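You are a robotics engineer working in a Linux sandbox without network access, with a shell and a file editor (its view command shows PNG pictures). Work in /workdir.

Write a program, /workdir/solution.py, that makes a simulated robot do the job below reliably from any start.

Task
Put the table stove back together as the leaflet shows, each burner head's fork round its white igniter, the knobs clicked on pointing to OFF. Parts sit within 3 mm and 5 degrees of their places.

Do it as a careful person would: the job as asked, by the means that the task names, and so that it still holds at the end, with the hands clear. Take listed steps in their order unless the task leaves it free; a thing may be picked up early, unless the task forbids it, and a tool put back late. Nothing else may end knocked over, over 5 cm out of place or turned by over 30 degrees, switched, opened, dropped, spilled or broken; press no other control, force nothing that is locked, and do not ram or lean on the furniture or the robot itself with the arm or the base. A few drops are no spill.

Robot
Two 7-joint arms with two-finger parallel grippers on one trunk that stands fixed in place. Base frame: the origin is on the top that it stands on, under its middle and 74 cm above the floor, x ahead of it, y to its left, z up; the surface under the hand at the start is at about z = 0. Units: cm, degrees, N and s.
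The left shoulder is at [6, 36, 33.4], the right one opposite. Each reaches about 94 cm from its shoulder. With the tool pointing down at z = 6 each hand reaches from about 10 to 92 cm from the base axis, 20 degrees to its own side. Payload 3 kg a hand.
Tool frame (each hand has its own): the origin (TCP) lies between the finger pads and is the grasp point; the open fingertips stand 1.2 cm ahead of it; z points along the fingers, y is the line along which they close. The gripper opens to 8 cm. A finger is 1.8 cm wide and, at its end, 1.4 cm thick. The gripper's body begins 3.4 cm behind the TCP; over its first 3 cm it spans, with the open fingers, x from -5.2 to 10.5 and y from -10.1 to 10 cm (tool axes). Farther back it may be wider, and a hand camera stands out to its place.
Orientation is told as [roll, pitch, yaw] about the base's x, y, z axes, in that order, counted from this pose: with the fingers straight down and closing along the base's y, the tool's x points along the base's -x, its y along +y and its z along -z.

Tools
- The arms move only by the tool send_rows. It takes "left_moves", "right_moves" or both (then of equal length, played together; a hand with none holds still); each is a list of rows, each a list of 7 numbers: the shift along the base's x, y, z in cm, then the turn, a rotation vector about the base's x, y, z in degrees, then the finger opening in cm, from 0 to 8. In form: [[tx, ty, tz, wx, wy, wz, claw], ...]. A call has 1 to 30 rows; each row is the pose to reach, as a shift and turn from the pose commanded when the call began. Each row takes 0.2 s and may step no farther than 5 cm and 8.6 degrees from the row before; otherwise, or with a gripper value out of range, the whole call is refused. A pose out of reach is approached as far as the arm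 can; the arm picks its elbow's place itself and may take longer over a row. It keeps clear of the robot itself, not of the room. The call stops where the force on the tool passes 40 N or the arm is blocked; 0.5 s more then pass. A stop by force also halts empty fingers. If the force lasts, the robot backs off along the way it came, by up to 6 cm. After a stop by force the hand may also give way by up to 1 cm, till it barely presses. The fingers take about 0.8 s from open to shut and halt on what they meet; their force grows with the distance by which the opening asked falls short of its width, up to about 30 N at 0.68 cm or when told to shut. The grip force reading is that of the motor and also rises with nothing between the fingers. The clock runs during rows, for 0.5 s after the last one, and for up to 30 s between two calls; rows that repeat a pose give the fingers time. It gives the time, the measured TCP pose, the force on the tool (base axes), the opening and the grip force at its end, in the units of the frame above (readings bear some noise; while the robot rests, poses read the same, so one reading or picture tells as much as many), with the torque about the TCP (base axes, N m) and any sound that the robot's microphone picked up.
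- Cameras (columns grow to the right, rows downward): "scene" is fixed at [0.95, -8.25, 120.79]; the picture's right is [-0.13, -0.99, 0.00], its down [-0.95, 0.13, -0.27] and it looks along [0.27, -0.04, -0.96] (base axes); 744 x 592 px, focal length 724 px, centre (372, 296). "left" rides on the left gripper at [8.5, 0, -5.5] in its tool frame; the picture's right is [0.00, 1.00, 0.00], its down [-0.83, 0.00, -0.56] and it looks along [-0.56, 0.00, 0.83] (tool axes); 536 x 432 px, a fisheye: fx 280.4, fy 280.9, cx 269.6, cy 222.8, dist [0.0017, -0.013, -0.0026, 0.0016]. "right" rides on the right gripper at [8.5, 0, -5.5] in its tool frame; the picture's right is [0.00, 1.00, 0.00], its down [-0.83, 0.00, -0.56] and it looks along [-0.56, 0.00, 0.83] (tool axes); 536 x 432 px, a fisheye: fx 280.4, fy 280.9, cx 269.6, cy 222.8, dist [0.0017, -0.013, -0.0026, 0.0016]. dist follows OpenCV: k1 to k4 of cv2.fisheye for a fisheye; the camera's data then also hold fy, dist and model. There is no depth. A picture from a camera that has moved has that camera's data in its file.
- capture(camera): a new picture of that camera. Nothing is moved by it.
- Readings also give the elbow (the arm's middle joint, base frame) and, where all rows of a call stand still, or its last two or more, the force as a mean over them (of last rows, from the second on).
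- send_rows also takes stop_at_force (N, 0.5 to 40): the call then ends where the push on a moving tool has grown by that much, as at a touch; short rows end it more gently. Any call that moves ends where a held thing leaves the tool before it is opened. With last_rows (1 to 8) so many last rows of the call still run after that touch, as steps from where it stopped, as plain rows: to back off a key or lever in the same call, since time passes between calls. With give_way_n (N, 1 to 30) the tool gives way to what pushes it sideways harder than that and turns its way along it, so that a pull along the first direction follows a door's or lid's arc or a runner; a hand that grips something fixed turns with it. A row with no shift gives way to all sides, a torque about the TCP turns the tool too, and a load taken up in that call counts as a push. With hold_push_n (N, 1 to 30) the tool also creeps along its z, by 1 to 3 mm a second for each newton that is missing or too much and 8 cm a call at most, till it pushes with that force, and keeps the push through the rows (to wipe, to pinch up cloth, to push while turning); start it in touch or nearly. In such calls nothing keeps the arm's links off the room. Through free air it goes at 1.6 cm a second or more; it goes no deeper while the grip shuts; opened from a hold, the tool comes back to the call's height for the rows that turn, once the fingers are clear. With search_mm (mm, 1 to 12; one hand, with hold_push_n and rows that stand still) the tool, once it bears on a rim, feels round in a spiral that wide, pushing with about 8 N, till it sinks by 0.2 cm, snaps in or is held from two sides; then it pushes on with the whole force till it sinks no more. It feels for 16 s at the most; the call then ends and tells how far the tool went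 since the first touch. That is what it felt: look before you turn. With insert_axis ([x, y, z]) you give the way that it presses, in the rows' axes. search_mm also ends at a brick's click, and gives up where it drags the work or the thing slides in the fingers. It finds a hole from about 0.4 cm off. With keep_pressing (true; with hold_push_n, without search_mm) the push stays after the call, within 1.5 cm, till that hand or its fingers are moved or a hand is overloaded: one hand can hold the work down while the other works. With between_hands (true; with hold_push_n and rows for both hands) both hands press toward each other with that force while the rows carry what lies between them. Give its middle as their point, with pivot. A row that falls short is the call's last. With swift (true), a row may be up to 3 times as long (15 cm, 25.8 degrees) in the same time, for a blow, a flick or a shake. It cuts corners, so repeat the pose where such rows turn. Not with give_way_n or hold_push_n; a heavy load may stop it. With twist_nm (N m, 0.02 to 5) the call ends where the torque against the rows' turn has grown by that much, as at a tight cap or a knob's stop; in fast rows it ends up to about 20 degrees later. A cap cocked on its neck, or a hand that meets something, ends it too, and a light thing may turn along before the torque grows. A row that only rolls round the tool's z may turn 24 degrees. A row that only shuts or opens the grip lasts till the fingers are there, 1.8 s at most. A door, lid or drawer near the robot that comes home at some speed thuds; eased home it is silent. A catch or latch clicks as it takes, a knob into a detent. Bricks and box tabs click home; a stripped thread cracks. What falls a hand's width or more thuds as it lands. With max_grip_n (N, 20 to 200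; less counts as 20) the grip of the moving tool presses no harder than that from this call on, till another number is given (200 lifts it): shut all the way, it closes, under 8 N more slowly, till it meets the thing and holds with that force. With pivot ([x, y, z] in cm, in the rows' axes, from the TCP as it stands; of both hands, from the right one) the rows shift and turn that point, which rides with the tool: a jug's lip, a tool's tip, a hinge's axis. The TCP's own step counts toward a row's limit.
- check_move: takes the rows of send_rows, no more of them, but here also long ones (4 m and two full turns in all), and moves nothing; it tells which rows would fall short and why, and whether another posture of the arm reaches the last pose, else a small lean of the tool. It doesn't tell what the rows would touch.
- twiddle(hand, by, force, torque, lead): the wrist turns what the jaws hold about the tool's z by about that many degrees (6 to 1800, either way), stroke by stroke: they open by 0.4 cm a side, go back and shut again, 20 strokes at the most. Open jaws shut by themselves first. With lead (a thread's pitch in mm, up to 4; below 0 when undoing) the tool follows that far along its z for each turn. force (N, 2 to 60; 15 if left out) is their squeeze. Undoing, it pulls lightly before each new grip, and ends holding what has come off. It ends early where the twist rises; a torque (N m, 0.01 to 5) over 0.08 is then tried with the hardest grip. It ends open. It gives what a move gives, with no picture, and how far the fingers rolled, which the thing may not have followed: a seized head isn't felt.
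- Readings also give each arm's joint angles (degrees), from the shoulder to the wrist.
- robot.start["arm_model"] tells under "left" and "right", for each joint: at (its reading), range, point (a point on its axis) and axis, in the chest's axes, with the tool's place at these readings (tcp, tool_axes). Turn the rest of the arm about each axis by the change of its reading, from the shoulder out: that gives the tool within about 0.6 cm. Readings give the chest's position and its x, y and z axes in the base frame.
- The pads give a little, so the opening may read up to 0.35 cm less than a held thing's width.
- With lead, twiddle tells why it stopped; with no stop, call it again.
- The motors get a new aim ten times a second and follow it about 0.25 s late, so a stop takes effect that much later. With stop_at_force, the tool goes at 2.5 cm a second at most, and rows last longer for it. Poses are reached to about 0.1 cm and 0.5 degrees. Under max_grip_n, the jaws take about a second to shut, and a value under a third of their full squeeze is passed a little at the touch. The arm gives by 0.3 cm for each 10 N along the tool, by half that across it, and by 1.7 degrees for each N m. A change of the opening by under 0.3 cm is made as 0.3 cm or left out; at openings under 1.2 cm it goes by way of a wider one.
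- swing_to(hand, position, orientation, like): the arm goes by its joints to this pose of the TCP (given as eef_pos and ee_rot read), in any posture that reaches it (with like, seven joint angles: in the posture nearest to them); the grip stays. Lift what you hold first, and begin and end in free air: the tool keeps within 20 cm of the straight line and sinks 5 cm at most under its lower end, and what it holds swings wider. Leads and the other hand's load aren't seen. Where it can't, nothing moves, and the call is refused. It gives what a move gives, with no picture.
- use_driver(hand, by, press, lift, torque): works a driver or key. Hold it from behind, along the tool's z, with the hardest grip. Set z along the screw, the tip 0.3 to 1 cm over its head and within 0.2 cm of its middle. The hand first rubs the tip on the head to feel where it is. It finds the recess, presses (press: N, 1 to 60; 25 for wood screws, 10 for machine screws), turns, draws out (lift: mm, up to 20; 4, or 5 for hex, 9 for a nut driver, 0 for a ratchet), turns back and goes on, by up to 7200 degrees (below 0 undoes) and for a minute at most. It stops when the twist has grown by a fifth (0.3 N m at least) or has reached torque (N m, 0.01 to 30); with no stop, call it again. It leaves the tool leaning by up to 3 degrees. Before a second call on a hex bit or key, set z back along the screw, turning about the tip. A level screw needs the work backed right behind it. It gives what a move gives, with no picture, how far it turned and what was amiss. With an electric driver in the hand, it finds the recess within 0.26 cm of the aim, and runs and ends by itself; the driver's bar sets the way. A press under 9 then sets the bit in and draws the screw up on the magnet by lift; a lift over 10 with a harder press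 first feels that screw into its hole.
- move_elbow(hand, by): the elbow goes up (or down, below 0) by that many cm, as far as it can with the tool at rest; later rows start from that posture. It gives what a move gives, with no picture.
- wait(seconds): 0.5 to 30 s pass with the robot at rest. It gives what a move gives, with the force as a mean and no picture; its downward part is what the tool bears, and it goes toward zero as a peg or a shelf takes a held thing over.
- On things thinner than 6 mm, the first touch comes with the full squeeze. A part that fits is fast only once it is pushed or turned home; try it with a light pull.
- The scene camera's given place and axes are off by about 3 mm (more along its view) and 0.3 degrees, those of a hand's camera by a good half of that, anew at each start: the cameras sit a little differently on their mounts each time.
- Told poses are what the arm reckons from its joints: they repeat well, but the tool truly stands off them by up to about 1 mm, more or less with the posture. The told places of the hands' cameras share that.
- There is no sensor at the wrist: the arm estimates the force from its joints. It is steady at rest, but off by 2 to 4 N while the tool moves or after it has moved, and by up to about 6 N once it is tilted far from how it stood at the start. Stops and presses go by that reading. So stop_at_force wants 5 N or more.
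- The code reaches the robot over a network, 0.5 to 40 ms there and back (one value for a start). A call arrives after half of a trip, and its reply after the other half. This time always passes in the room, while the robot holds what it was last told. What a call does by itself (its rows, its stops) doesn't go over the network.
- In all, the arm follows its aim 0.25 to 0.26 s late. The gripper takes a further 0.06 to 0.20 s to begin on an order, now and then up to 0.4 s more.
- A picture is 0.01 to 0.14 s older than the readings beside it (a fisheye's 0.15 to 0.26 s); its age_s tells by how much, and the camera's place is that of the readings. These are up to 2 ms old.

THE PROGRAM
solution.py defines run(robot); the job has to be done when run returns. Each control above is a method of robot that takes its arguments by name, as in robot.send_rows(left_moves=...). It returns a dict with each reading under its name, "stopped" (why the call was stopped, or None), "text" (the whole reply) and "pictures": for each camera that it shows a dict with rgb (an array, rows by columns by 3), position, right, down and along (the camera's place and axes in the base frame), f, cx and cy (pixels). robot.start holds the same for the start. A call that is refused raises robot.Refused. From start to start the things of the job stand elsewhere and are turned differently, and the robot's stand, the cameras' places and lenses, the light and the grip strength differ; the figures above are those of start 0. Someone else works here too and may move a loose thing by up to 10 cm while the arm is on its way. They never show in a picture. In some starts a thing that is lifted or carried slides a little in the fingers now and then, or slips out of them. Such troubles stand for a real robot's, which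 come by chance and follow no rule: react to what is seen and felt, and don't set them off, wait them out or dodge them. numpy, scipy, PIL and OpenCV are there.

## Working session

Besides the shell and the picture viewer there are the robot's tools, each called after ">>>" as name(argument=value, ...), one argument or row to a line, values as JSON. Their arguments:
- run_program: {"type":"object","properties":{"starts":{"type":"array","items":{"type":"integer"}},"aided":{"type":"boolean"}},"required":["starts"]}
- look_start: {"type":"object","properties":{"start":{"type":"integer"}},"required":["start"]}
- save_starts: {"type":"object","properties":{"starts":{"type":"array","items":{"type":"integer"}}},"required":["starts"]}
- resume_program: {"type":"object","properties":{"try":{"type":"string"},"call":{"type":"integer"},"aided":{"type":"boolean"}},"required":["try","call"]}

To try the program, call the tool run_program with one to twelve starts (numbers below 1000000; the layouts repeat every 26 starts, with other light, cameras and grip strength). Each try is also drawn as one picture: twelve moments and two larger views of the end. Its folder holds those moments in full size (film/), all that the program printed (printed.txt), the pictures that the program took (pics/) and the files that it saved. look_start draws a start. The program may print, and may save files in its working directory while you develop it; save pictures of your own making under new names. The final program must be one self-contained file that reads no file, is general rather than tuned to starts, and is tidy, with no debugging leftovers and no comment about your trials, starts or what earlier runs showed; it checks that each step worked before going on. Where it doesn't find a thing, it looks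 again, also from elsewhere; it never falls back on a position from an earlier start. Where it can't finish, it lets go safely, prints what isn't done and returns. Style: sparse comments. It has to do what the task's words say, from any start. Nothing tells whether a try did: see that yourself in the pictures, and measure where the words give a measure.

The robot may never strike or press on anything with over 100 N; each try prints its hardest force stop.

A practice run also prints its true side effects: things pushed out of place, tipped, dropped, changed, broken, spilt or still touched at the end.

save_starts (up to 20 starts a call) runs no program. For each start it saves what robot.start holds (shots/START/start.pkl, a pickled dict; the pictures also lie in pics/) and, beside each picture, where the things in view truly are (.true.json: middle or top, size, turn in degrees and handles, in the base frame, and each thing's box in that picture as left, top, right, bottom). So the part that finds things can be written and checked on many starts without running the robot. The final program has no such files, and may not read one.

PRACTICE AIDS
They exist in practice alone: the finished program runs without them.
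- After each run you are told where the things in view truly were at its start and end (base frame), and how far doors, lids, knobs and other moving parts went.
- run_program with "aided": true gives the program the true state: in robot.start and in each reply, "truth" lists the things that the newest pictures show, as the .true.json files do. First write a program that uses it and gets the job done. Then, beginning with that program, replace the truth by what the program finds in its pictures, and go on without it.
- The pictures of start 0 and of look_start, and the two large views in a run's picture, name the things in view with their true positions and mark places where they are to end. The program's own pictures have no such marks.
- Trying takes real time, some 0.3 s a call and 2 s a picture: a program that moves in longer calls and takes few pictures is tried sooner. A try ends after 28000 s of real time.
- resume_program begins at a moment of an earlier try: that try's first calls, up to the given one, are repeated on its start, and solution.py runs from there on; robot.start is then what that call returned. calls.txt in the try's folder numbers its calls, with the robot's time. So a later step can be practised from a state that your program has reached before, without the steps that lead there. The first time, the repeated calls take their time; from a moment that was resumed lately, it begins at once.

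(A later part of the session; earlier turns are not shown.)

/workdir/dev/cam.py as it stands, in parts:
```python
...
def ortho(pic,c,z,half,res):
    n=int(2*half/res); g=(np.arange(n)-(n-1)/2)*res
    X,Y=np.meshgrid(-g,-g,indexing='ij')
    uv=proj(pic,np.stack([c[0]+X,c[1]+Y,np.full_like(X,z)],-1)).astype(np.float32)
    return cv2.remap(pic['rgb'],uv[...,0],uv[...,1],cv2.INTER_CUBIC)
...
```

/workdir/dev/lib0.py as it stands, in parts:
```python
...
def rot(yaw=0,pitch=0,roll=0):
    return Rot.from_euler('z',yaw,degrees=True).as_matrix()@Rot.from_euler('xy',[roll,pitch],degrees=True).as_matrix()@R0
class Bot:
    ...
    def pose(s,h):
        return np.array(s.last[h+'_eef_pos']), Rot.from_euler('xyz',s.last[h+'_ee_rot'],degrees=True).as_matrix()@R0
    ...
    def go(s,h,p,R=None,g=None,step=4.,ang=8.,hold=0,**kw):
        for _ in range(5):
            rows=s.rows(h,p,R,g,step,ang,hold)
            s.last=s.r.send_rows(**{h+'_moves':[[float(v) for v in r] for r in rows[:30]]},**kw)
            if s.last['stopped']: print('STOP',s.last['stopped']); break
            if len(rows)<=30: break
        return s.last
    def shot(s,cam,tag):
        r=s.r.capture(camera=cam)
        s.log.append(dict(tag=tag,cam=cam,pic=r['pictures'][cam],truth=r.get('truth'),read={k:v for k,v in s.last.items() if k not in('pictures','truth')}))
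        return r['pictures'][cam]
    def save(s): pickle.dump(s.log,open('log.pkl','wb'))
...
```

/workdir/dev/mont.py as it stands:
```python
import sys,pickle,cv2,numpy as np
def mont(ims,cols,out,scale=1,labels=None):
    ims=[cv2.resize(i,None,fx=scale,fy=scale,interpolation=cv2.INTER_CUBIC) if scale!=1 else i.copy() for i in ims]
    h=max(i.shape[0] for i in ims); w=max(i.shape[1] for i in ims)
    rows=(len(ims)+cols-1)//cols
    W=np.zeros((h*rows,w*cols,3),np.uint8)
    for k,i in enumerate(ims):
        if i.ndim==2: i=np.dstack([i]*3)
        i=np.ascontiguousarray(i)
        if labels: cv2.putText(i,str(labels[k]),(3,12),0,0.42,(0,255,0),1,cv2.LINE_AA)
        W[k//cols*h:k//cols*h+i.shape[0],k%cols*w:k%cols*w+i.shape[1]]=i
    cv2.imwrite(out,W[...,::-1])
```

View /tmp/a.png

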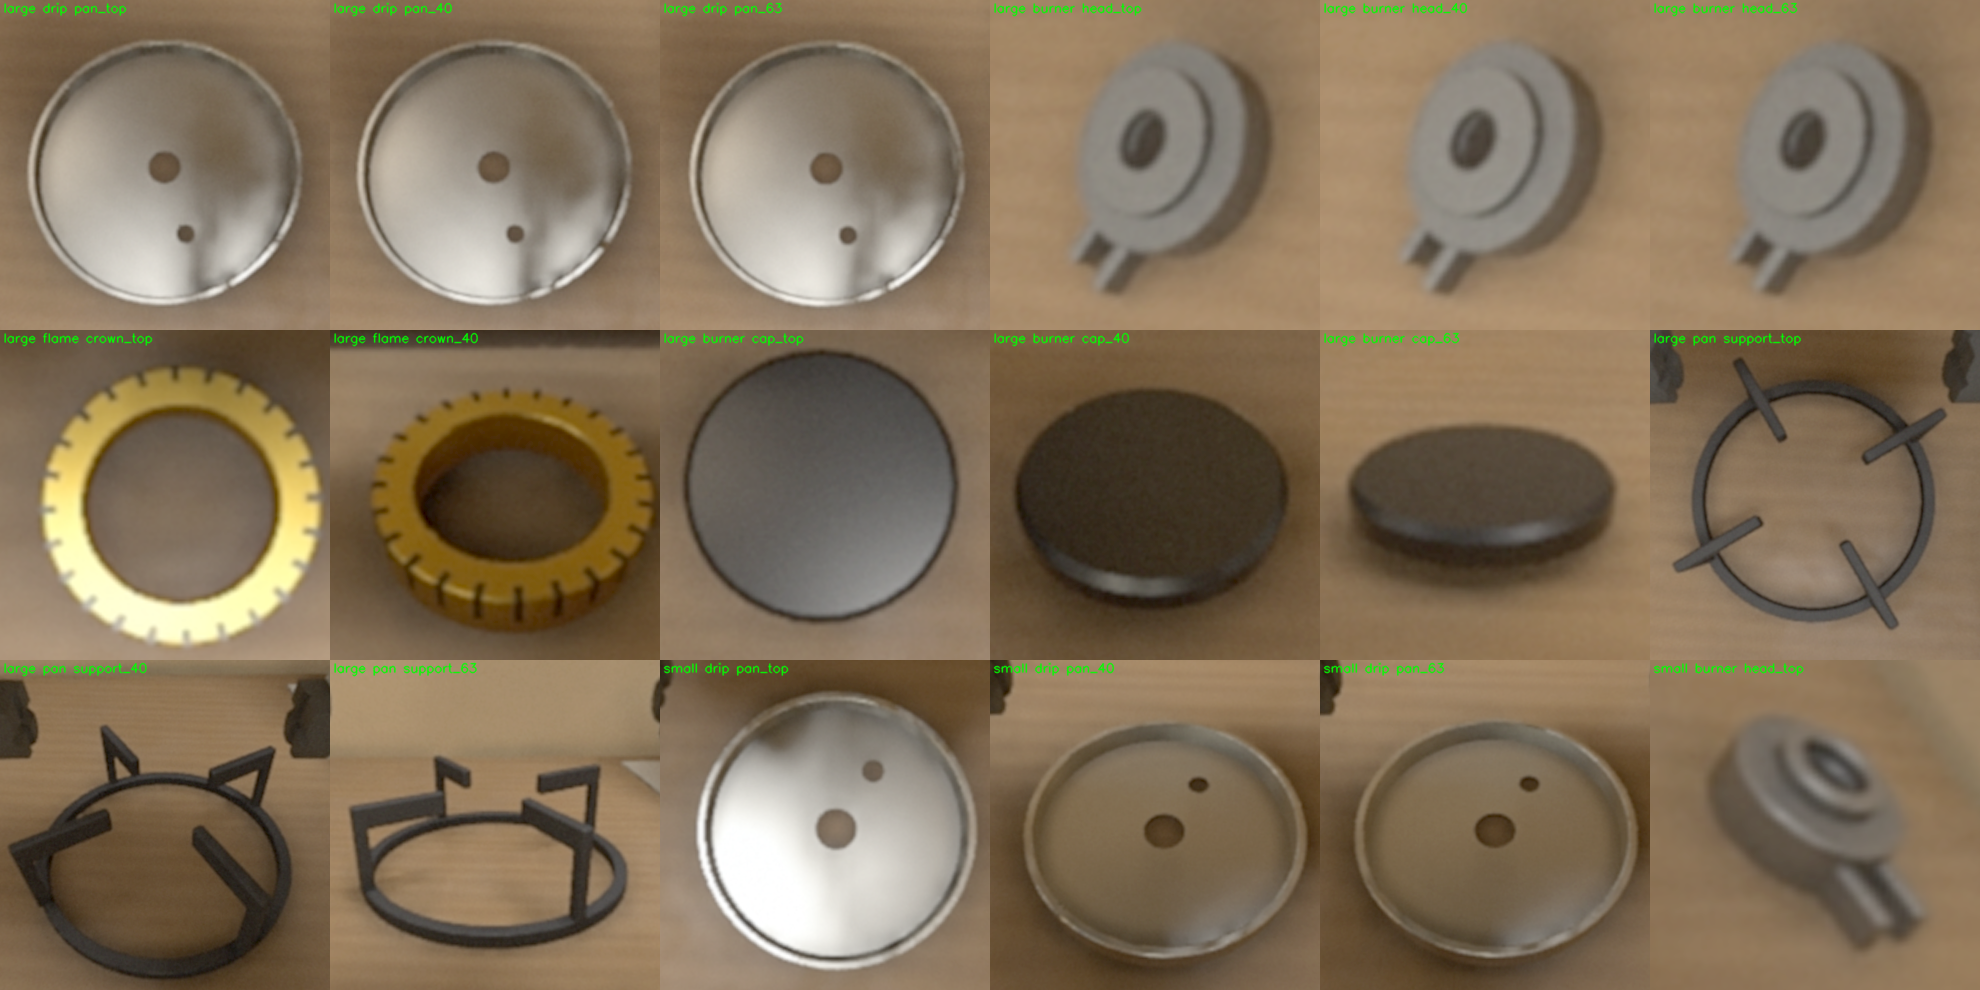

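View /tmp/b.png

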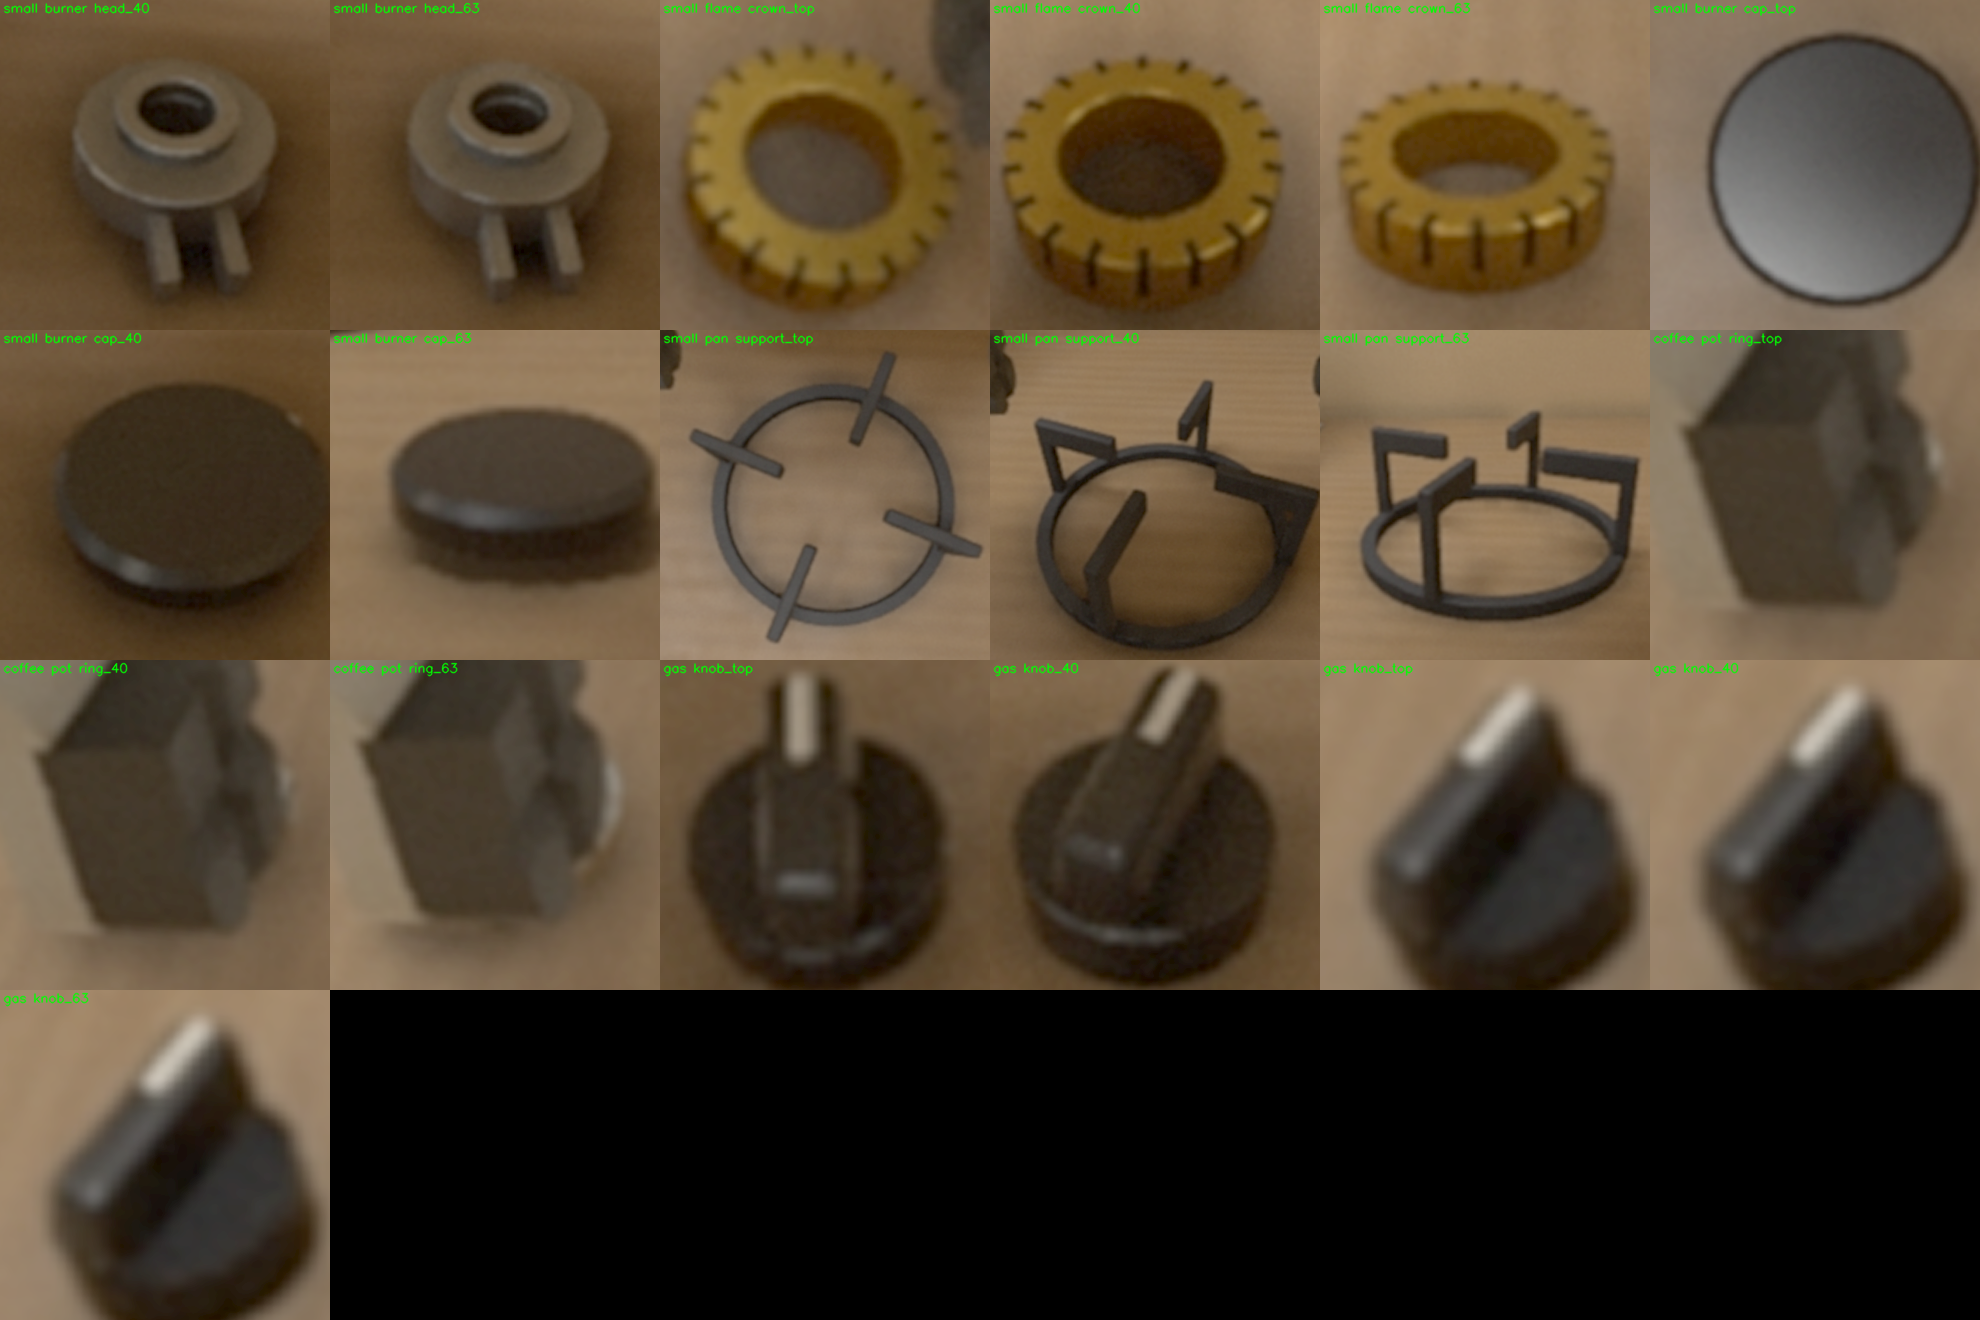

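```bash
cd /workdir; cat > dev/layouts.py <<'EOF'
import json,numpy as np
LAY={s:json.load(open(f'/workdir/shots/{s}/pics/000_scene.true.json'))['things'] for s in range(26)}
EOF
python3 -c "
import sys; sys.path.insert(0,'dev')
from layouts import *; import cv2
W=np.full((900,1700,3),255,np.uint8)
f=lambda p:(int(850-p[1]*10),int(820-p[0]*10))
for y in(36,-36):
    for r in (10,20,30,79): cv2.circle(W,f((6,y)),r*10,(0,0,0),1)
col={'drip':(255,0,0),'head':(0,0,255),'crown':(0,180,220),'cap':(0,0,0),'support':(0,160,0),'ring':(200,0,200),'knob':(200,200,0)}
for s,T in LAY.items():
    for t in T:
        for k,c in col.items():
            if k in t['name']:
                cv2.circle(W,f(t['centre']),int(t['size'][0]*5),c,1); cv2.putText(W,t['name'][0]+str(s),f(t['centre']),0,0.35,c)
                p=np.array(t['centre'][:2]); d=min(np.linalg.norm(p-[6,36]),np.linalg.norm(p-[6,-36]))
                if d<21: print(s,t['name'],p,round(d,1),round(max(np.linalg.norm(p-[6,36]),np.linalg.norm(p-[6,-36])),1))
cv2.imwrite('/tmp/a.png',W)
for s,T in LAY.items():
    P=[t for t in T if t['name'] not in('leaflet','table stove')]
    g=min((np.linalg.norm(np.subtract(a['centre'][:2],b['centre'][:2]))-max(a['size'][:2])/2-max(b['size'][:2])/2,a['name'],b['name']) for a in P for b in P if a is not b)
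    st=T[0]; a=np.radians(st['yaw']); M=np.array([[np.cos(a),np.sin(a)],[-np.sin(a),np.cos(a)]])
    gs=min((np.linalg.norm(np.maximum(abs(M@np.subtract(t['centre'][:2],st['centre'][:2]))-[19,11.75],0))-max(t['size'][:2])/2,t['name']) for t in P)
    print(s,round(g[0],1),g[1:],round(gs[0],1),gs[1])
"
```

```text
0 large drip pan [12.2 17.1] 19.9 53.5
0 coffee pot ring [ 23.  -29.6] 18.2 67.8
2 large drip pan [21.6 34.4] 15.7 72.1
3 large flame crown [ 16.9 -26.1] 14.7 63.0
3 small burner head [ 16.6 -43.4] 12.9 80.1
4 large drip pan [21.2 32.9] 15.5 70.6
4 small flame crown [17.1 18.8] 20.5 55.9
5 large drip pan [21.  33.7] 15.2 71.3
5 large burner head [16.8 49.9] 17.6 86.6
5 small drip pan [ 22.  -34.2] 16.1 72.0
5 small burner head [ 21.3 -48. ] 19.4 85.4
5 gas knob [20.2 20.6] 20.9 58.4
6 small drip pan [ 10.  -19.5] 17.0 55.6
7 large drip pan [21.7 37.6] 15.8 75.3
7 small drip pan [ 20.4 -30.9] 15.3 68.4
7 gas knob [18.8 20.9] 19.8 58.3
8 large drip pan [ 9.7 21. ] 15.4 57.1
8 small drip pan [ 22.7 -39.6] 17.1 77.4
8 gas knob [ 11.1 -18.3] 18.4 54.5
9 coffee pot ring [19.  26.8] 15.9 64.1
9 gas knob [ 7.6 17.5] 18.6 53.5
9 gas knob [17.2 19.2] 20.2 56.3
10 small burner cap [ 24.1 -44.3] 19.9 82.3
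10 coffee pot ring [ 22.5 -27.9] 18.4 66.0
11 large drip pan [22.1 42.5] 17.4 80.1
11 large burner head [14.1 18.8] 19.0 55.4
11 large flame crown [ 13.1 -16.6] 20.7 53.1
11 small drip pan [ 22.5 -27.9] 18.4 66.0
12 large drip pan [18.8 25.8] 16.4 63.1
12 small drip pan [ 24.9 -36.6] 18.9 75.0
12 gas knob [ 16.1 -24.4] 15.4 61.2
13 large drip pan [15.5 18.9] 19.6 55.7
13 small burner head [ 20.4 -46.3] 17.7 83.6
14 small drip pan [ 25.7 -38.1] 19.8 76.7
14 small flame crown [  6.8 -15.1] 20.9 51.1
15 small burner head [ 20.2 -51.2] 20.8 88.3
15 small flame crown [ 7.7 20.6] 15.5 56.6
16 large drip pan [26.7 38.1] 20.8 76.9
16 small drip pan [ 23.  -27.8] 18.9 66.0
17 large drip pan [22.9 33.4] 17.1 71.4
17 small drip pan [ 18.3 -27.1] 15.2 64.3
17 gas knob [12.4 16.4] 20.6 52.8
18 large drip pan [25.6 31.3] 20.2 70.1
18 large flame crown [ 13.3 -19.3] 18.2 55.8
18 large burner cap [18.9 46.7] 16.8 83.7
19 large burner head [25.8 38.4] 19.9 77.0
19 small burner head [ 12.9 -48.9] 14.6 85.2
19 small flame crown [ 16.9 -21.8] 17.9 58.8
19 coffee pot ring [  8.2 -16.4] 19.7 52.4
20 large drip pan [21.7 41.4] 16.6 79.0
20 small drip pan [ 21.4 -25.3] 18.8 63.2
20 small burner head [ 24.6 -40.1] 19.0 78.3
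20 small flame crown [17. 24.] 16.3 61.0
21 gas knob [ 17.5 -41.2] 12.6 78.1
22 large burner head [ 6.  16.6] 19.4 52.6
22 gas knob [20.5 26.7] 17.2 64.4
22 gas knob [ 20.2 -30.8] 15.1 68.3
23 large drip pan [22.9 32.7] 17.2 70.7
23 small drip pan [ 24.8 -32.8] 19.1 71.3
24 gas knob [ 23.  -35.5] 17.0 73.5
25 large drip pan [22.2 32.4] 16.6 70.3
25 coffee pot ring [  6.4 -17.3] 18.7 53.3
0 2.9 ('large burner cap', 'large pan support') 2.3 small burner cap
1 3.7 ('small burner head', 'small burner cap') 2.8 large flame crown
2 3.3 ('small flame crown', 'gas knob') 2.0 small burner head
3 3.5 ('gas knob', 'large flame crown') 3.1 coffee pot ring
4 4.2 ('small pan support', 'small drip pan') 4.2 gas knob
5 3.0 ('gas knob', 'small flame crown') 3.1 large pan support
6 3.8 ('large drip pan', 'large pan support') 3.1 gas knob
7 3.9 ('gas knob', 'large flame crown') 2.5 large pan support
8 2.3 ('small burner cap', 'small pan support') 3.9 large flame crown
9 3.2 ('coffee pot ring', 'gas knob') 2.8 small flame crown
10 3.4 ('large burner cap', 'large drip pan') 4.6 large flame crown
11 2.8 ('gas knob', 'large flame crown') 4.7 coffee pot ring
12 4.3 ('gas knob', 'large flame crown') 3.7 gas knob
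13 3.8 ('coffee pot ring', 'large flame crown') 3.5 small drip pan
14 2.8 ('small burner head', 'gas knob') 2.2 gas knob
15 3.2 ('coffee pot ring', 'gas knob') 5.4 small pan support
16 2.8 ('large burner cap', 'large burner head') 2.3 large pan support
17 4.4 ('coffee pot ring', 'gas knob') 5.1 large flame crown
18 3.9 ('large flame crown', 'small burner cap') 3.9 small flame crown
19 5.3 ('coffee pot ring', 'small flame crown') 4.0 large pan support
20 4.5 ('gas knob', 'small flame crown') 2.9 coffee pot ring
21 2.4 ('large burner cap', 'large pan support') 2.7 gas knob
22 3.9 ('small burner head', 'small drip pan') 4.0 small drip pan
23 3.5 ('gas knob', 'small drip pan') 4.2 coffee pot ring
24 3.6 ('large burner cap', 'large burner head') 3.5 gas knob
25 4.6 ('small drip pan', 'small pan support') 2.5 gas knob
```

View /tmp/a.png

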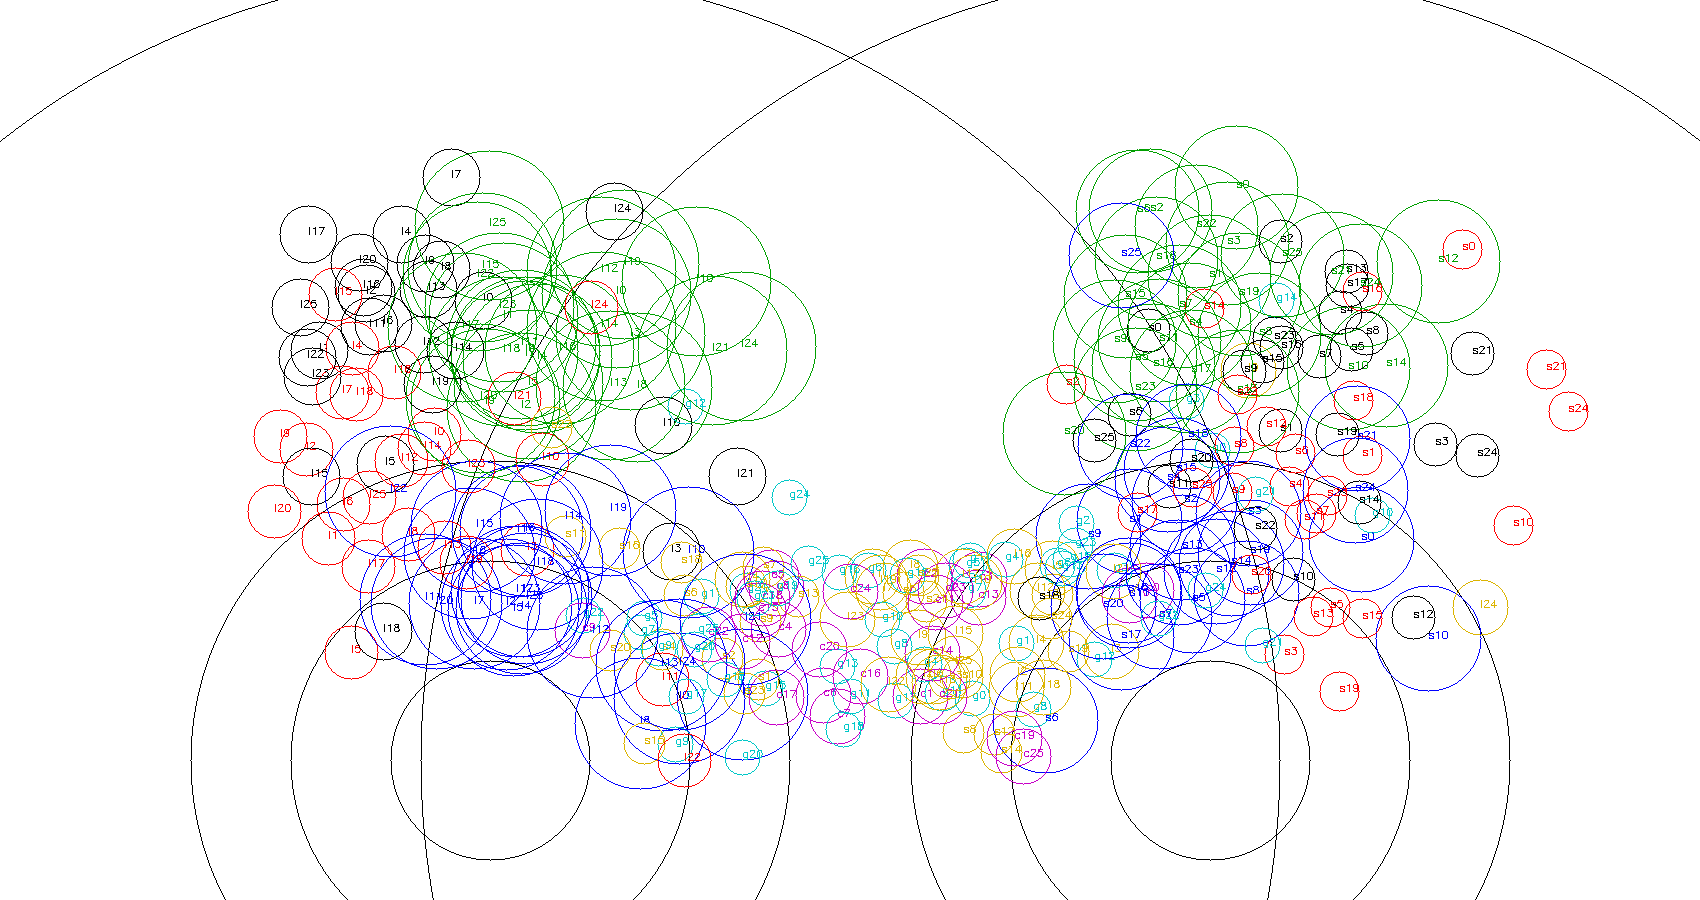

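```bash
cd /workdir; python3 -c "
import sys; sys.path.insert(0,'dev')
from mont import *; from cam import *; from layouts import *
ims=[];lab=[]
for s in (1,4,11,12,20,24):
    p=pickle.load(open(f'shots/{s}/start.pkl','rb'))['pictures']['scene']
    im=gam(ortho(p,(35,-5),0,100,0.3))
    n=im.shape[0]
    for v in range(-100,101,20):
        cv2.putText(im,str(v),(int(n/2-(v+5)/0.3)-8,n-100),0,0.4,(0,255,255)); cv2.line(im,(int(n/2-(v+5)/0.3),0),(int(n/2-(v+5)/0.3),n),(0,255,255),1)
        cv2.putText(im,str(v),(3,int(n/2-(v-35)/0.3)),0,0.4,(0,255,255)); cv2.line(im,(0,int(n/2-(v-35)/0.3)),(n,int(n/2-(v-35)/0.3)),(0,255,255),1)
    ims.append(im[90:-90]); lab.append(str(s)+str(LAY[s][0]['centre'])+str(LAY[s][-1]['centre']))
mont(ims,3,'/tmp/a.png',1,lab)
"
```

```text
(no output)
```

View /tmp/a.png

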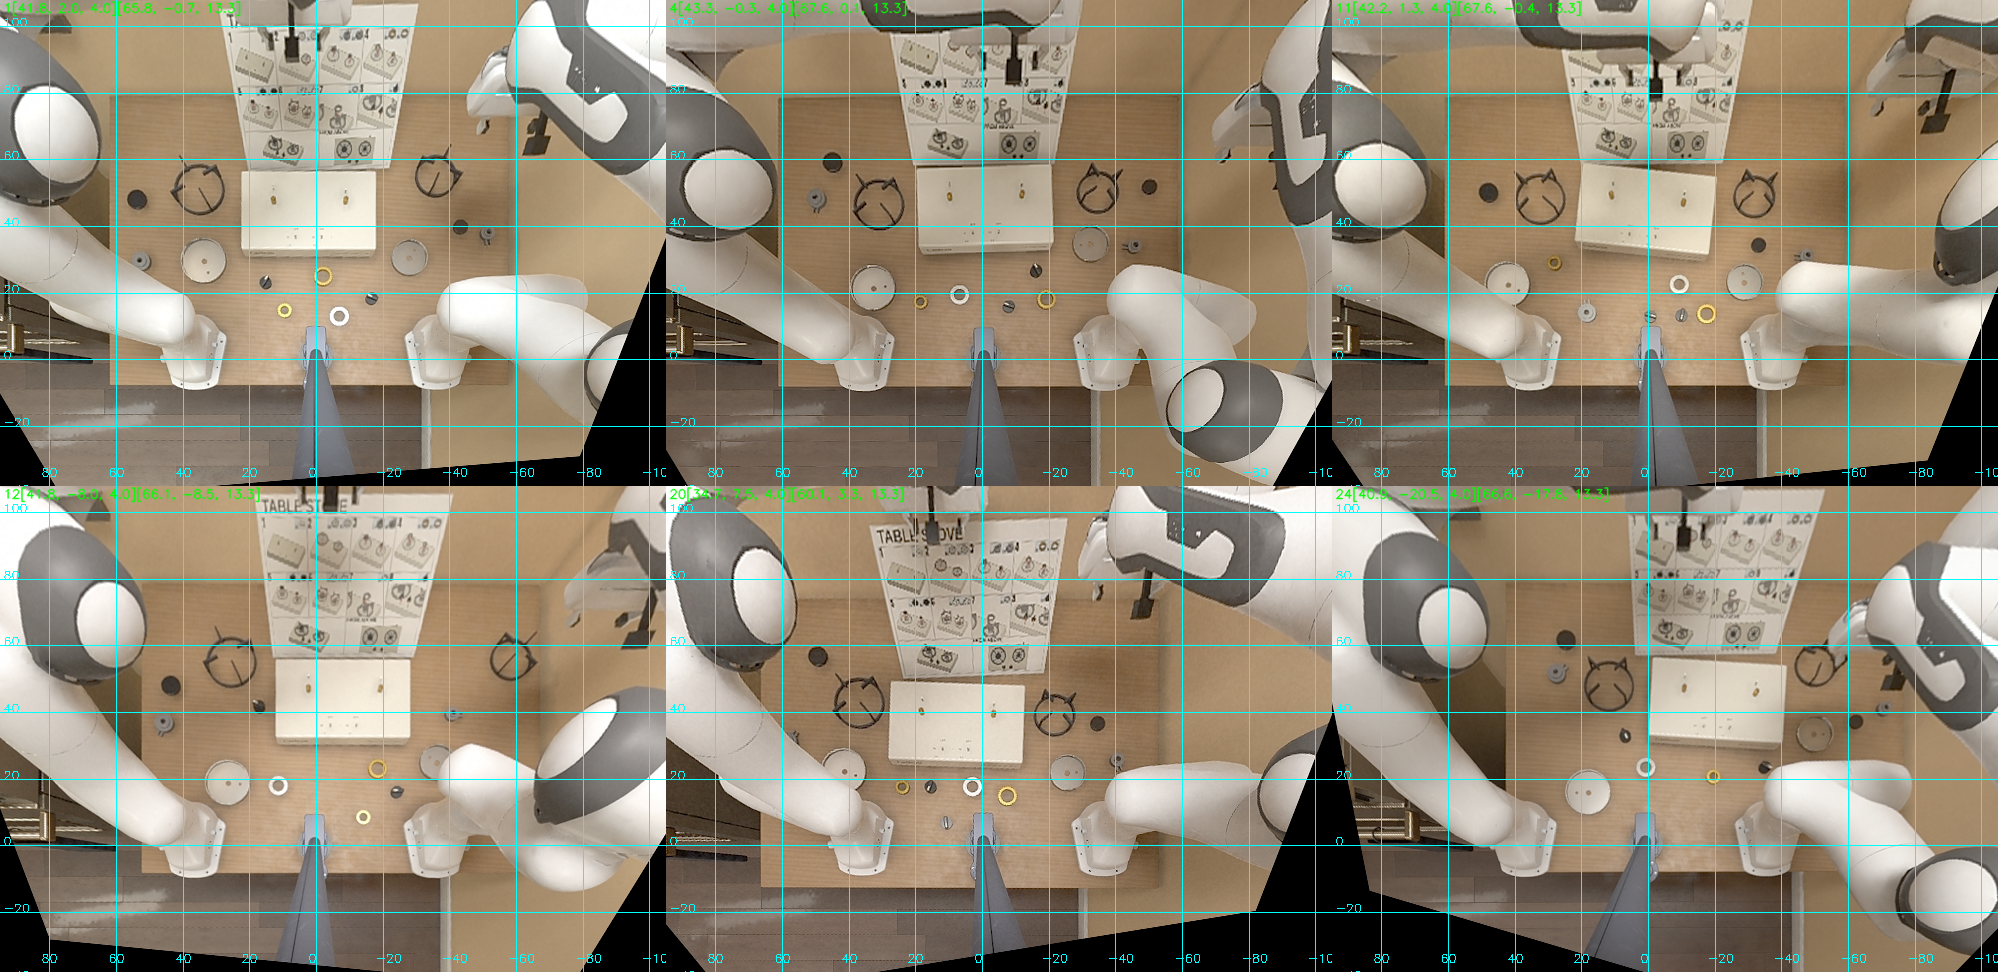

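```bash
cd /workdir; cat > dev/kin0.py <<'EOF'
import numpy as np
from scipy.spatial.transform import Rotation as Rot
R0=np.diag([-1.,1,-1])
def rz(a):
    c,s=np.cos(np.radians(a)),np.sin(np.radians(a)); o=np.zeros_like(c)
    return np.stack([c,-s,o,s,c,o,o,o,o+1],-1).reshape(np.shape(c)+(3,3))
def ry(a):
    c,s=np.cos(np.radians(a)),np.sin(np.radians(a)); o=np.zeros_like(c)
    return np.stack([c,o,s,o,o+1,o,-s,o,c],-1).reshape(np.shape(c)+(3,3))
def unit(v): return v/(np.linalg.norm(v,axis=-1,keepdims=True)+1e-12)
def dot(a,b): return (a*b).sum(-1)
def turn(a,b,ax): return np.degrees(np.arctan2(dot(np.cross(a,b),ax),dot(a,b)))
UP,FORE,OFF,WR,HAND=31.6,38.4,8.25,8.8,20.7
class Kin:
    def __init__(s,start,h):
        m=start['arm_model'][h]
        s.S=np.array(m['point'][0])+start['chest position']
        s.sign=np.where(np.arange(7)%2==0,m['axis'][0][2],1.)
        r=np.sort(np.array(m['range'])*s.sign[:,None],1); s.lo,s.hi=r.T
    def frames(s,q):
        q=np.asarray(q,float); R=[rz(q[...,0])]
        for i in range(1,7): R.append(R[-1]@(ry if i%2 else rz)(q[...,i]))
        E=s.S+R[2]@[OFF,0,UP]; W=E+R[3]@[-OFF,0,FORE]; P=W+R[5]@[-WR,0,0]; T=P+R[6]@[0,0,HAND]
        S=s.S+0*E
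        return np.stack([S,S,E,E,W,W,T],-2),np.stack(R,-3)
    def ik(s,p,R,step=3.):
        q7=np.arange(s.lo[6],s.hi[6],step)
        R6=R@rz(-q7); z=R[:,2]; a6=R6[:,:,1]
        d=p-HAND*z+WR*R6[:,:,0]-s.S; L=np.linalg.norm(d,axis=1); d=d/L[:,None]
        l1,l2=np.hypot(UP,OFF),np.hypot(FORE,OFF)
        with np.errstate(invalid='ignore'):
            q4=np.arccos((L*L-l1*l1-l2*l2)/(2*l1*l2))+np.arctan2(OFF,UP)+np.arctan2(OFF,FORE)
            ga=np.arctan2(OFF+FORE*np.sin(q4)-OFF*np.cos(q4),UP+FORE*np.cos(q4)+OFF*np.sin(q4))
            b1=a6-dot(a6,d)[:,None]*d
            c=dot(a6,d)/np.tan(q4-ga)/np.linalg.norm(b1,axis=1); b1=unit(b1)
            out=[]
            for side in (1,-1):
                n=c[:,None]*b1+side*np.sqrt(1-c*c)[:,None]*np.cross(d,b1)
                g=np.cos(ga)[:,None]*d+np.sin(ga)[:,None]*n
                f=np.cos(q4-ga)[:,None]*d-np.sin(q4-ga)[:,None]*n
                k=np.cross(n,d)
                for lean in (1,-1):
                    q1=np.arctan2(lean*g[:,1],lean*g[:,0]); a2=np.stack([-np.sin(q1),np.cos(q1),0*q1],1)
                    out.append(np.stack([np.degrees(q1),lean*np.degrees(np.arccos(g[:,2])),turn(a2,k,g),np.degrees(q4),turn(k,a6,f),turn(f,z,a6),q7],1))
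            q=np.concatenate(out)
            return q[((q>s.lo)&(q<s.hi)).all(1)]
EOF
python3 -c "
import sys; sys.path.insert(0,'dev')
from kin0 import *; import pickle
np.set_printoptions(precision=2,suppress=True,linewidth=200)
L=pickle.load(open('runs/005_start1/log.pkl','rb')); st=pickle.load(open('shots/1/start.pkl','rb'))
for l in L[::4]:
    h=l['cam']; K=Kin(st,h); r=l['read']; q=np.array(r[h+'_joint angles'])*K.sign
    P,R=K.frames(q); Rm=Rot.from_euler('xyz',r[h+'_ee_rot'],degrees=True).as_matrix()@R0
    Q=K.ik(np.array(r[h+'_eef_pos']),Rm,0.2)
    print(h,P[6]-r[h+'_eef_pos'],P[2]-r[h+'_elbow'],Rot.from_matrix(R[6]@Rm.T).as_rotvec(degrees=True),len(Q),abs(Q-q).max(1).min())
K=Kin(st,'right')
for p in ([16.6,-43.4,1],[12.9,-48.9,1],[21.3,-48,1],[21.3,-48,14],[36,-51,1]):
    Q=K.ik(np.array(p),rz(150.)@R0,10); print(p); print(Q[:14])
"
```

```text
left [-0.   -0.03  0.01] [ 0.01 -0.04 -0.02] [ 0.06 -0.04 -0.04] 152 0.14008365158536407
left [ 0.01 -0.01  0.01] [ 0.04  0.05 -0.  ] [-0.04 -0.05 -0.05] 130 0.21249161844230002
left [ 0.02 -0.04  0.04] [-0.01 -0.05 -0.01] [-0.03 -0.02 -0.08] 834 0.1297471983748153
left [ 0.02 -0.02  0.02] [ 0.04 -0.07 -0.01] [ 0.05 -0.06  0.03] 1497 0.40215352968567686
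right [-0.02 -0.06  0.01] [-0.03  0.02  0.01] [-0.09  0.01 -0.  ] 825 0.4844430406003397
left [-0.01  0.01  0.  ] [-0.03  0.03 -0.03] [ 0.06 -0.02  0.01] 819 0.20330347623040268
right [0.02 0.03 0.03] [-0.04  0.04  0.02] [-0.03  0.01  0.09] 2123 0.43988133848432653
right [-0.01  0.01 -0.01] [-0.02  0.   -0.01] [ 0.01  0.   -0.05] 1828 0.10000000000343334
left [0.04 0.01 0.  ] [-0.02 -0.05  0.02] [ 0.05 -0.06  0.04] 57 1.099999999996328
right [-0.01  0.    0.  ] [-0.01  0.04  0.07] [ 0.08  0.01 -0.05] 76 0.35477176084599193
[16.6, -43.4, 1]
[[ -86.71   19.6    22.96  172.81 -145.24   13.27  -69.  ]
 [ -75.84   18.87   17.    171.47 -150.25   10.99  -59.  ]
 [ -66.34   18.53   12.16  170.33 -155.51    9.29  -49.  ]
 [ -58.03   18.41    8.34  169.4  -160.93    8.06  -39.  ]
 [ -10.36   18.42   -8.98  169.55  159.92    8.26   31.  ]
 [  -1.85   18.57  -12.97  170.52  154.53    9.57   41.  ]
 [   7.9    18.96  -18.02  171.7   149.3    11.36   51.  ]
 [  19.02   19.8   -24.16  173.07  144.35   13.76   61.  ]
 [  93.29  -19.6  -157.04  172.81 -145.24   13.27  -69.  ]
 [ 104.16  -18.87 -163.    171.47 -150.25   10.99  -59.  ]
 [-160.98  -19.8   155.84  173.07  144.35   13.76   61.  ]]
[12.9, -48.9, 1]
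[[-124.67   21.19   30.47  172.62 -135.89   15.27 -109.  ]
 [-111.87   19.69   22.59  170.95 -140.88   11.84  -99.  ]
 [-100.84   19.01   16.04  169.46 -146.28    9.33  -89.  ]
 [ -91.58   18.78   11.    168.18 -151.94    7.51  -79.  ]
 [ -83.78   18.76    7.29  167.11 -157.76    6.19  -69.  ]
 [ -77.09   18.83    4.58  166.28 -163.69    5.27  -59.  ]
 [ -42.91   18.78   -6.02  166.73  160.29    5.75    1.  ]
 [ -35.64   18.75   -9.27  167.69  154.42    6.89   11.  ]
 [ -27.04   18.87  -13.71  168.89  148.68    8.48   21.  ]
 [ -16.79   19.32  -19.6   170.29  143.16   10.67   31.  ]
 [  -4.72   20.41  -26.97  171.88  137.97   13.66   41.  ]
 [   8.89   22.6   -35.3   173.64  133.32   17.78   51.  ]
 [  55.33  -21.19 -149.53  172.62 -135.89   15.27 -109.  ]
 [  68.13  -19.69 -157.41  170.95 -140.88   11.84  -99.  ]]
[21.3, -48, 1]
[[-139.85   41.88   57.26  173.23 -115.74   38.57 -119.  ]
 [-122.63   29.85   48.83  170.98 -116.6    24.77 -109.  ]
 [-103.73   23.23   35.86  168.77 -120.21   15.51  -99.  ]
 [ -86.48   20.47   22.95  166.66 -125.45    9.64  -89.  ]
 [ -73.08   19.68   13.13  164.69 -131.55    5.86  -79.  ]
 [ -63.39   19.71    6.66  162.91 -138.07    3.36  -69.  ]
 [ -56.41   20.03    2.77  161.34 -144.8     1.64  -59.  ]
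 [ -51.23   20.39    0.62  160.01 -151.65    0.45  -49.  ]
 [ -47.2    20.71   -0.38  158.95 -158.55   -0.37  -39.  ]
 [ -29.65   20.76    0.47  158.79  159.79   -0.48   21.  ]
 [ -25.78   20.45   -0.37  159.8   152.88    0.28   31.  ]
 [ -20.84   20.09   -2.27  161.08  146.02    1.4    41.  ]
 [ -14.24   19.76   -5.81  162.61  139.26    3.     51.  ]
 [  -5.11   19.65  -11.74  164.36  132.69    5.34   61.  ]]
[21.3, -48, 14]
[[  66.43   21.82 -118.96  165.76 -141.09  -31.18  -59.  ]
 [  72.99   17.23 -123.04  164.32 -149.03  -28.84  -49.  ]
 [  81.58   13.45 -128.91  163.17 -156.75  -27.29  -39.  ]
 [-159.66   12.85  130.26  163.    158.12  -27.08   21.  ]
 [-150.55   16.5   123.92  164.09  150.42  -28.52   31.  ]
 [-143.72   20.92  119.61  165.48  142.52  -30.69   41.  ]
 [-113.57  -21.82   61.04  165.76 -141.09  -31.18  -59.  ]
 [-107.01  -17.23   56.96  164.32 -149.03  -28.84  -49.  ]
 [ -98.42  -13.45   51.09  163.17 -156.75  -27.29  -39.  ]
 [  20.34  -12.85  -49.74  163.    158.12  -27.08   21.  ]
 [  29.45  -16.5   -56.08  164.09  150.42  -28.52   31.  ]
 [  36.28  -20.92  -60.39  165.48  142.52  -30.69   41.  ]]
[36, -51, 1]
[[ -22.09   19.9     2.79  161.8    29.55   -1.92 -199.  ]
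 [ -24.53   19.62    2.1   162.78   16.46   -2.49 -189.  ]
 [ -26.2    19.49    0.46  163.21    3.23   -2.71 -179.  ]
 [ -27.73   19.54   -1.37  163.06  -10.03   -2.63 -169.  ]
 [ -29.71   19.74   -2.62  162.34  -23.2    -2.25 -159.  ]
 [ -32.83   20.09   -2.49  161.1   -36.18   -1.45 -149.  ]
 [ -38.1    20.57    0.11  159.39  -49.      0.05 -139.  ]
 [ -47.78   21.42    7.37  157.31  -61.95    3.04 -129.  ]
 [ -69.81   24.79   26.63  154.95  -76.58   11.14 -119.  ]
 [ 110.19  -24.79 -153.37  154.95  -76.58   11.14 -119.  ]
 [-123.49   73.01   67.31  154.95 -103.42   65.11 -119.  ]
 [   4.03   36.24  -41.87  141.94 -110.89  -24.98  -69.  ]
 [  -3.69   33.51  -33.6   139.61 -121.86  -21.09  -59.  ]
 [  -9.     32.38  -27.18  137.53 -131.82  -19.16  -49.  ]]
```

```bash
cd /workdir; cat dev/lib0.py dev/kin0.py > solution.py; cat >> solution.py <<'EOF'
np.set_printoptions(precision=1,suppress=True,linewidth=200)
def run(robot):
    b=Bot(robot)
    K={h:Kin(robot.start,h) for h in('left','right')}
    def now(h): return np.array(b.last[h+'_joint angles'])*K[h].sign
    def swing(h,q):
        q=np.array(q,float); P,R=K[h].frames(q); t0=b.last['t']; q0=now(h); w=time.time()
        e=Rot.from_matrix(R[6]@R0.T).as_euler('xyz',degrees=True)
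        try:
            b.last=robot.swing_to(hand=h,position=P[6].tolist(),orientation=e.tolist(),like=(q*K[h].sign).tolist())
        except robot.Refused as x:
            print('REFUSED',h,q,x); return
        print(h,'dq %.0f dt %.1f real %.1f'%(abs(q-q0).max(),b.last['t']-t0,time.time()-w),'q',q,'err',now(h)-q,'perr',np.round((b.pose(h)[0]-P[6])*10,1),b.last['stopped'])
    def to(h,p,R,like=None):
        Q=K[h].ik(np.array(p,float),R,1.)
        if not len(Q): print('no ik',p); return
        if like is None: c=abs(Q[:,2])+abs(Q[:,4])*.3
        else: c=np.linalg.norm(Q-like,axis=1)
        swing(h,Q[np.argmin(c)])
    to('left',[42,20,30],rot()); print(b.last['text'])
    to('left',[42,20,29],rot())
    to('left',[42,20,28.8],rot())
    to('left',[42,25,25],rot(20))
    to('left',[25,5,22],rot(-150,-15)); b.shot('left','mast1')
    to('left',[12,5,22],rot(-100,-15)); b.shot('left','mast2')
    to('left',[10,8,40],rot(-100,-35)); b.shot('left','mast3')
    to('left',[38,-10,30],rot(-90,-45)); b.shot('left','hand1')
    to('left',[40,25,30],rot())
    q=now('right'); q[6]+=90; swing('right',q)
    to('left',[38,-10,30],rot(-90,-45)); b.shot('left','hand2')
    to('left',[40,25,30],rot())
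    to('right',[40,-40,25],rot(-90)); b.shot('right','wall')
    to('right',[36,-40,10],rot(-170))
    q=now('right')
    to('right',[28,-35,8],rot(180),[-10,5,0,160,60,10,119])
    to('right',[20,-35,8],rot(160),[-10,10,0,170,120,10,60])
    to('right',[16.6,-43.4,7],rot(145),[-10,18,-9,169,159,0,31]); b.shot('right','near'); b.shot('scene','near')
    for z in (5,3,1.5,5,8):
        b.go('right',[16.6,-43.4,z],rot(145),hold=1); print(b.last['right_eef_pos'],b.last['right_ee_rot'],now('right'),b.last['t'],b.last['right_ft_force'])
    print(b.last['text'])
    print(robot.check_move(right_moves=[[0,0,-5,0,0,0,8],[-4,0,-5,0,0,0,8],[-8,0,-5,0,0,0,8]]))
    b.save()
EOF
```

```text
(no output)
```

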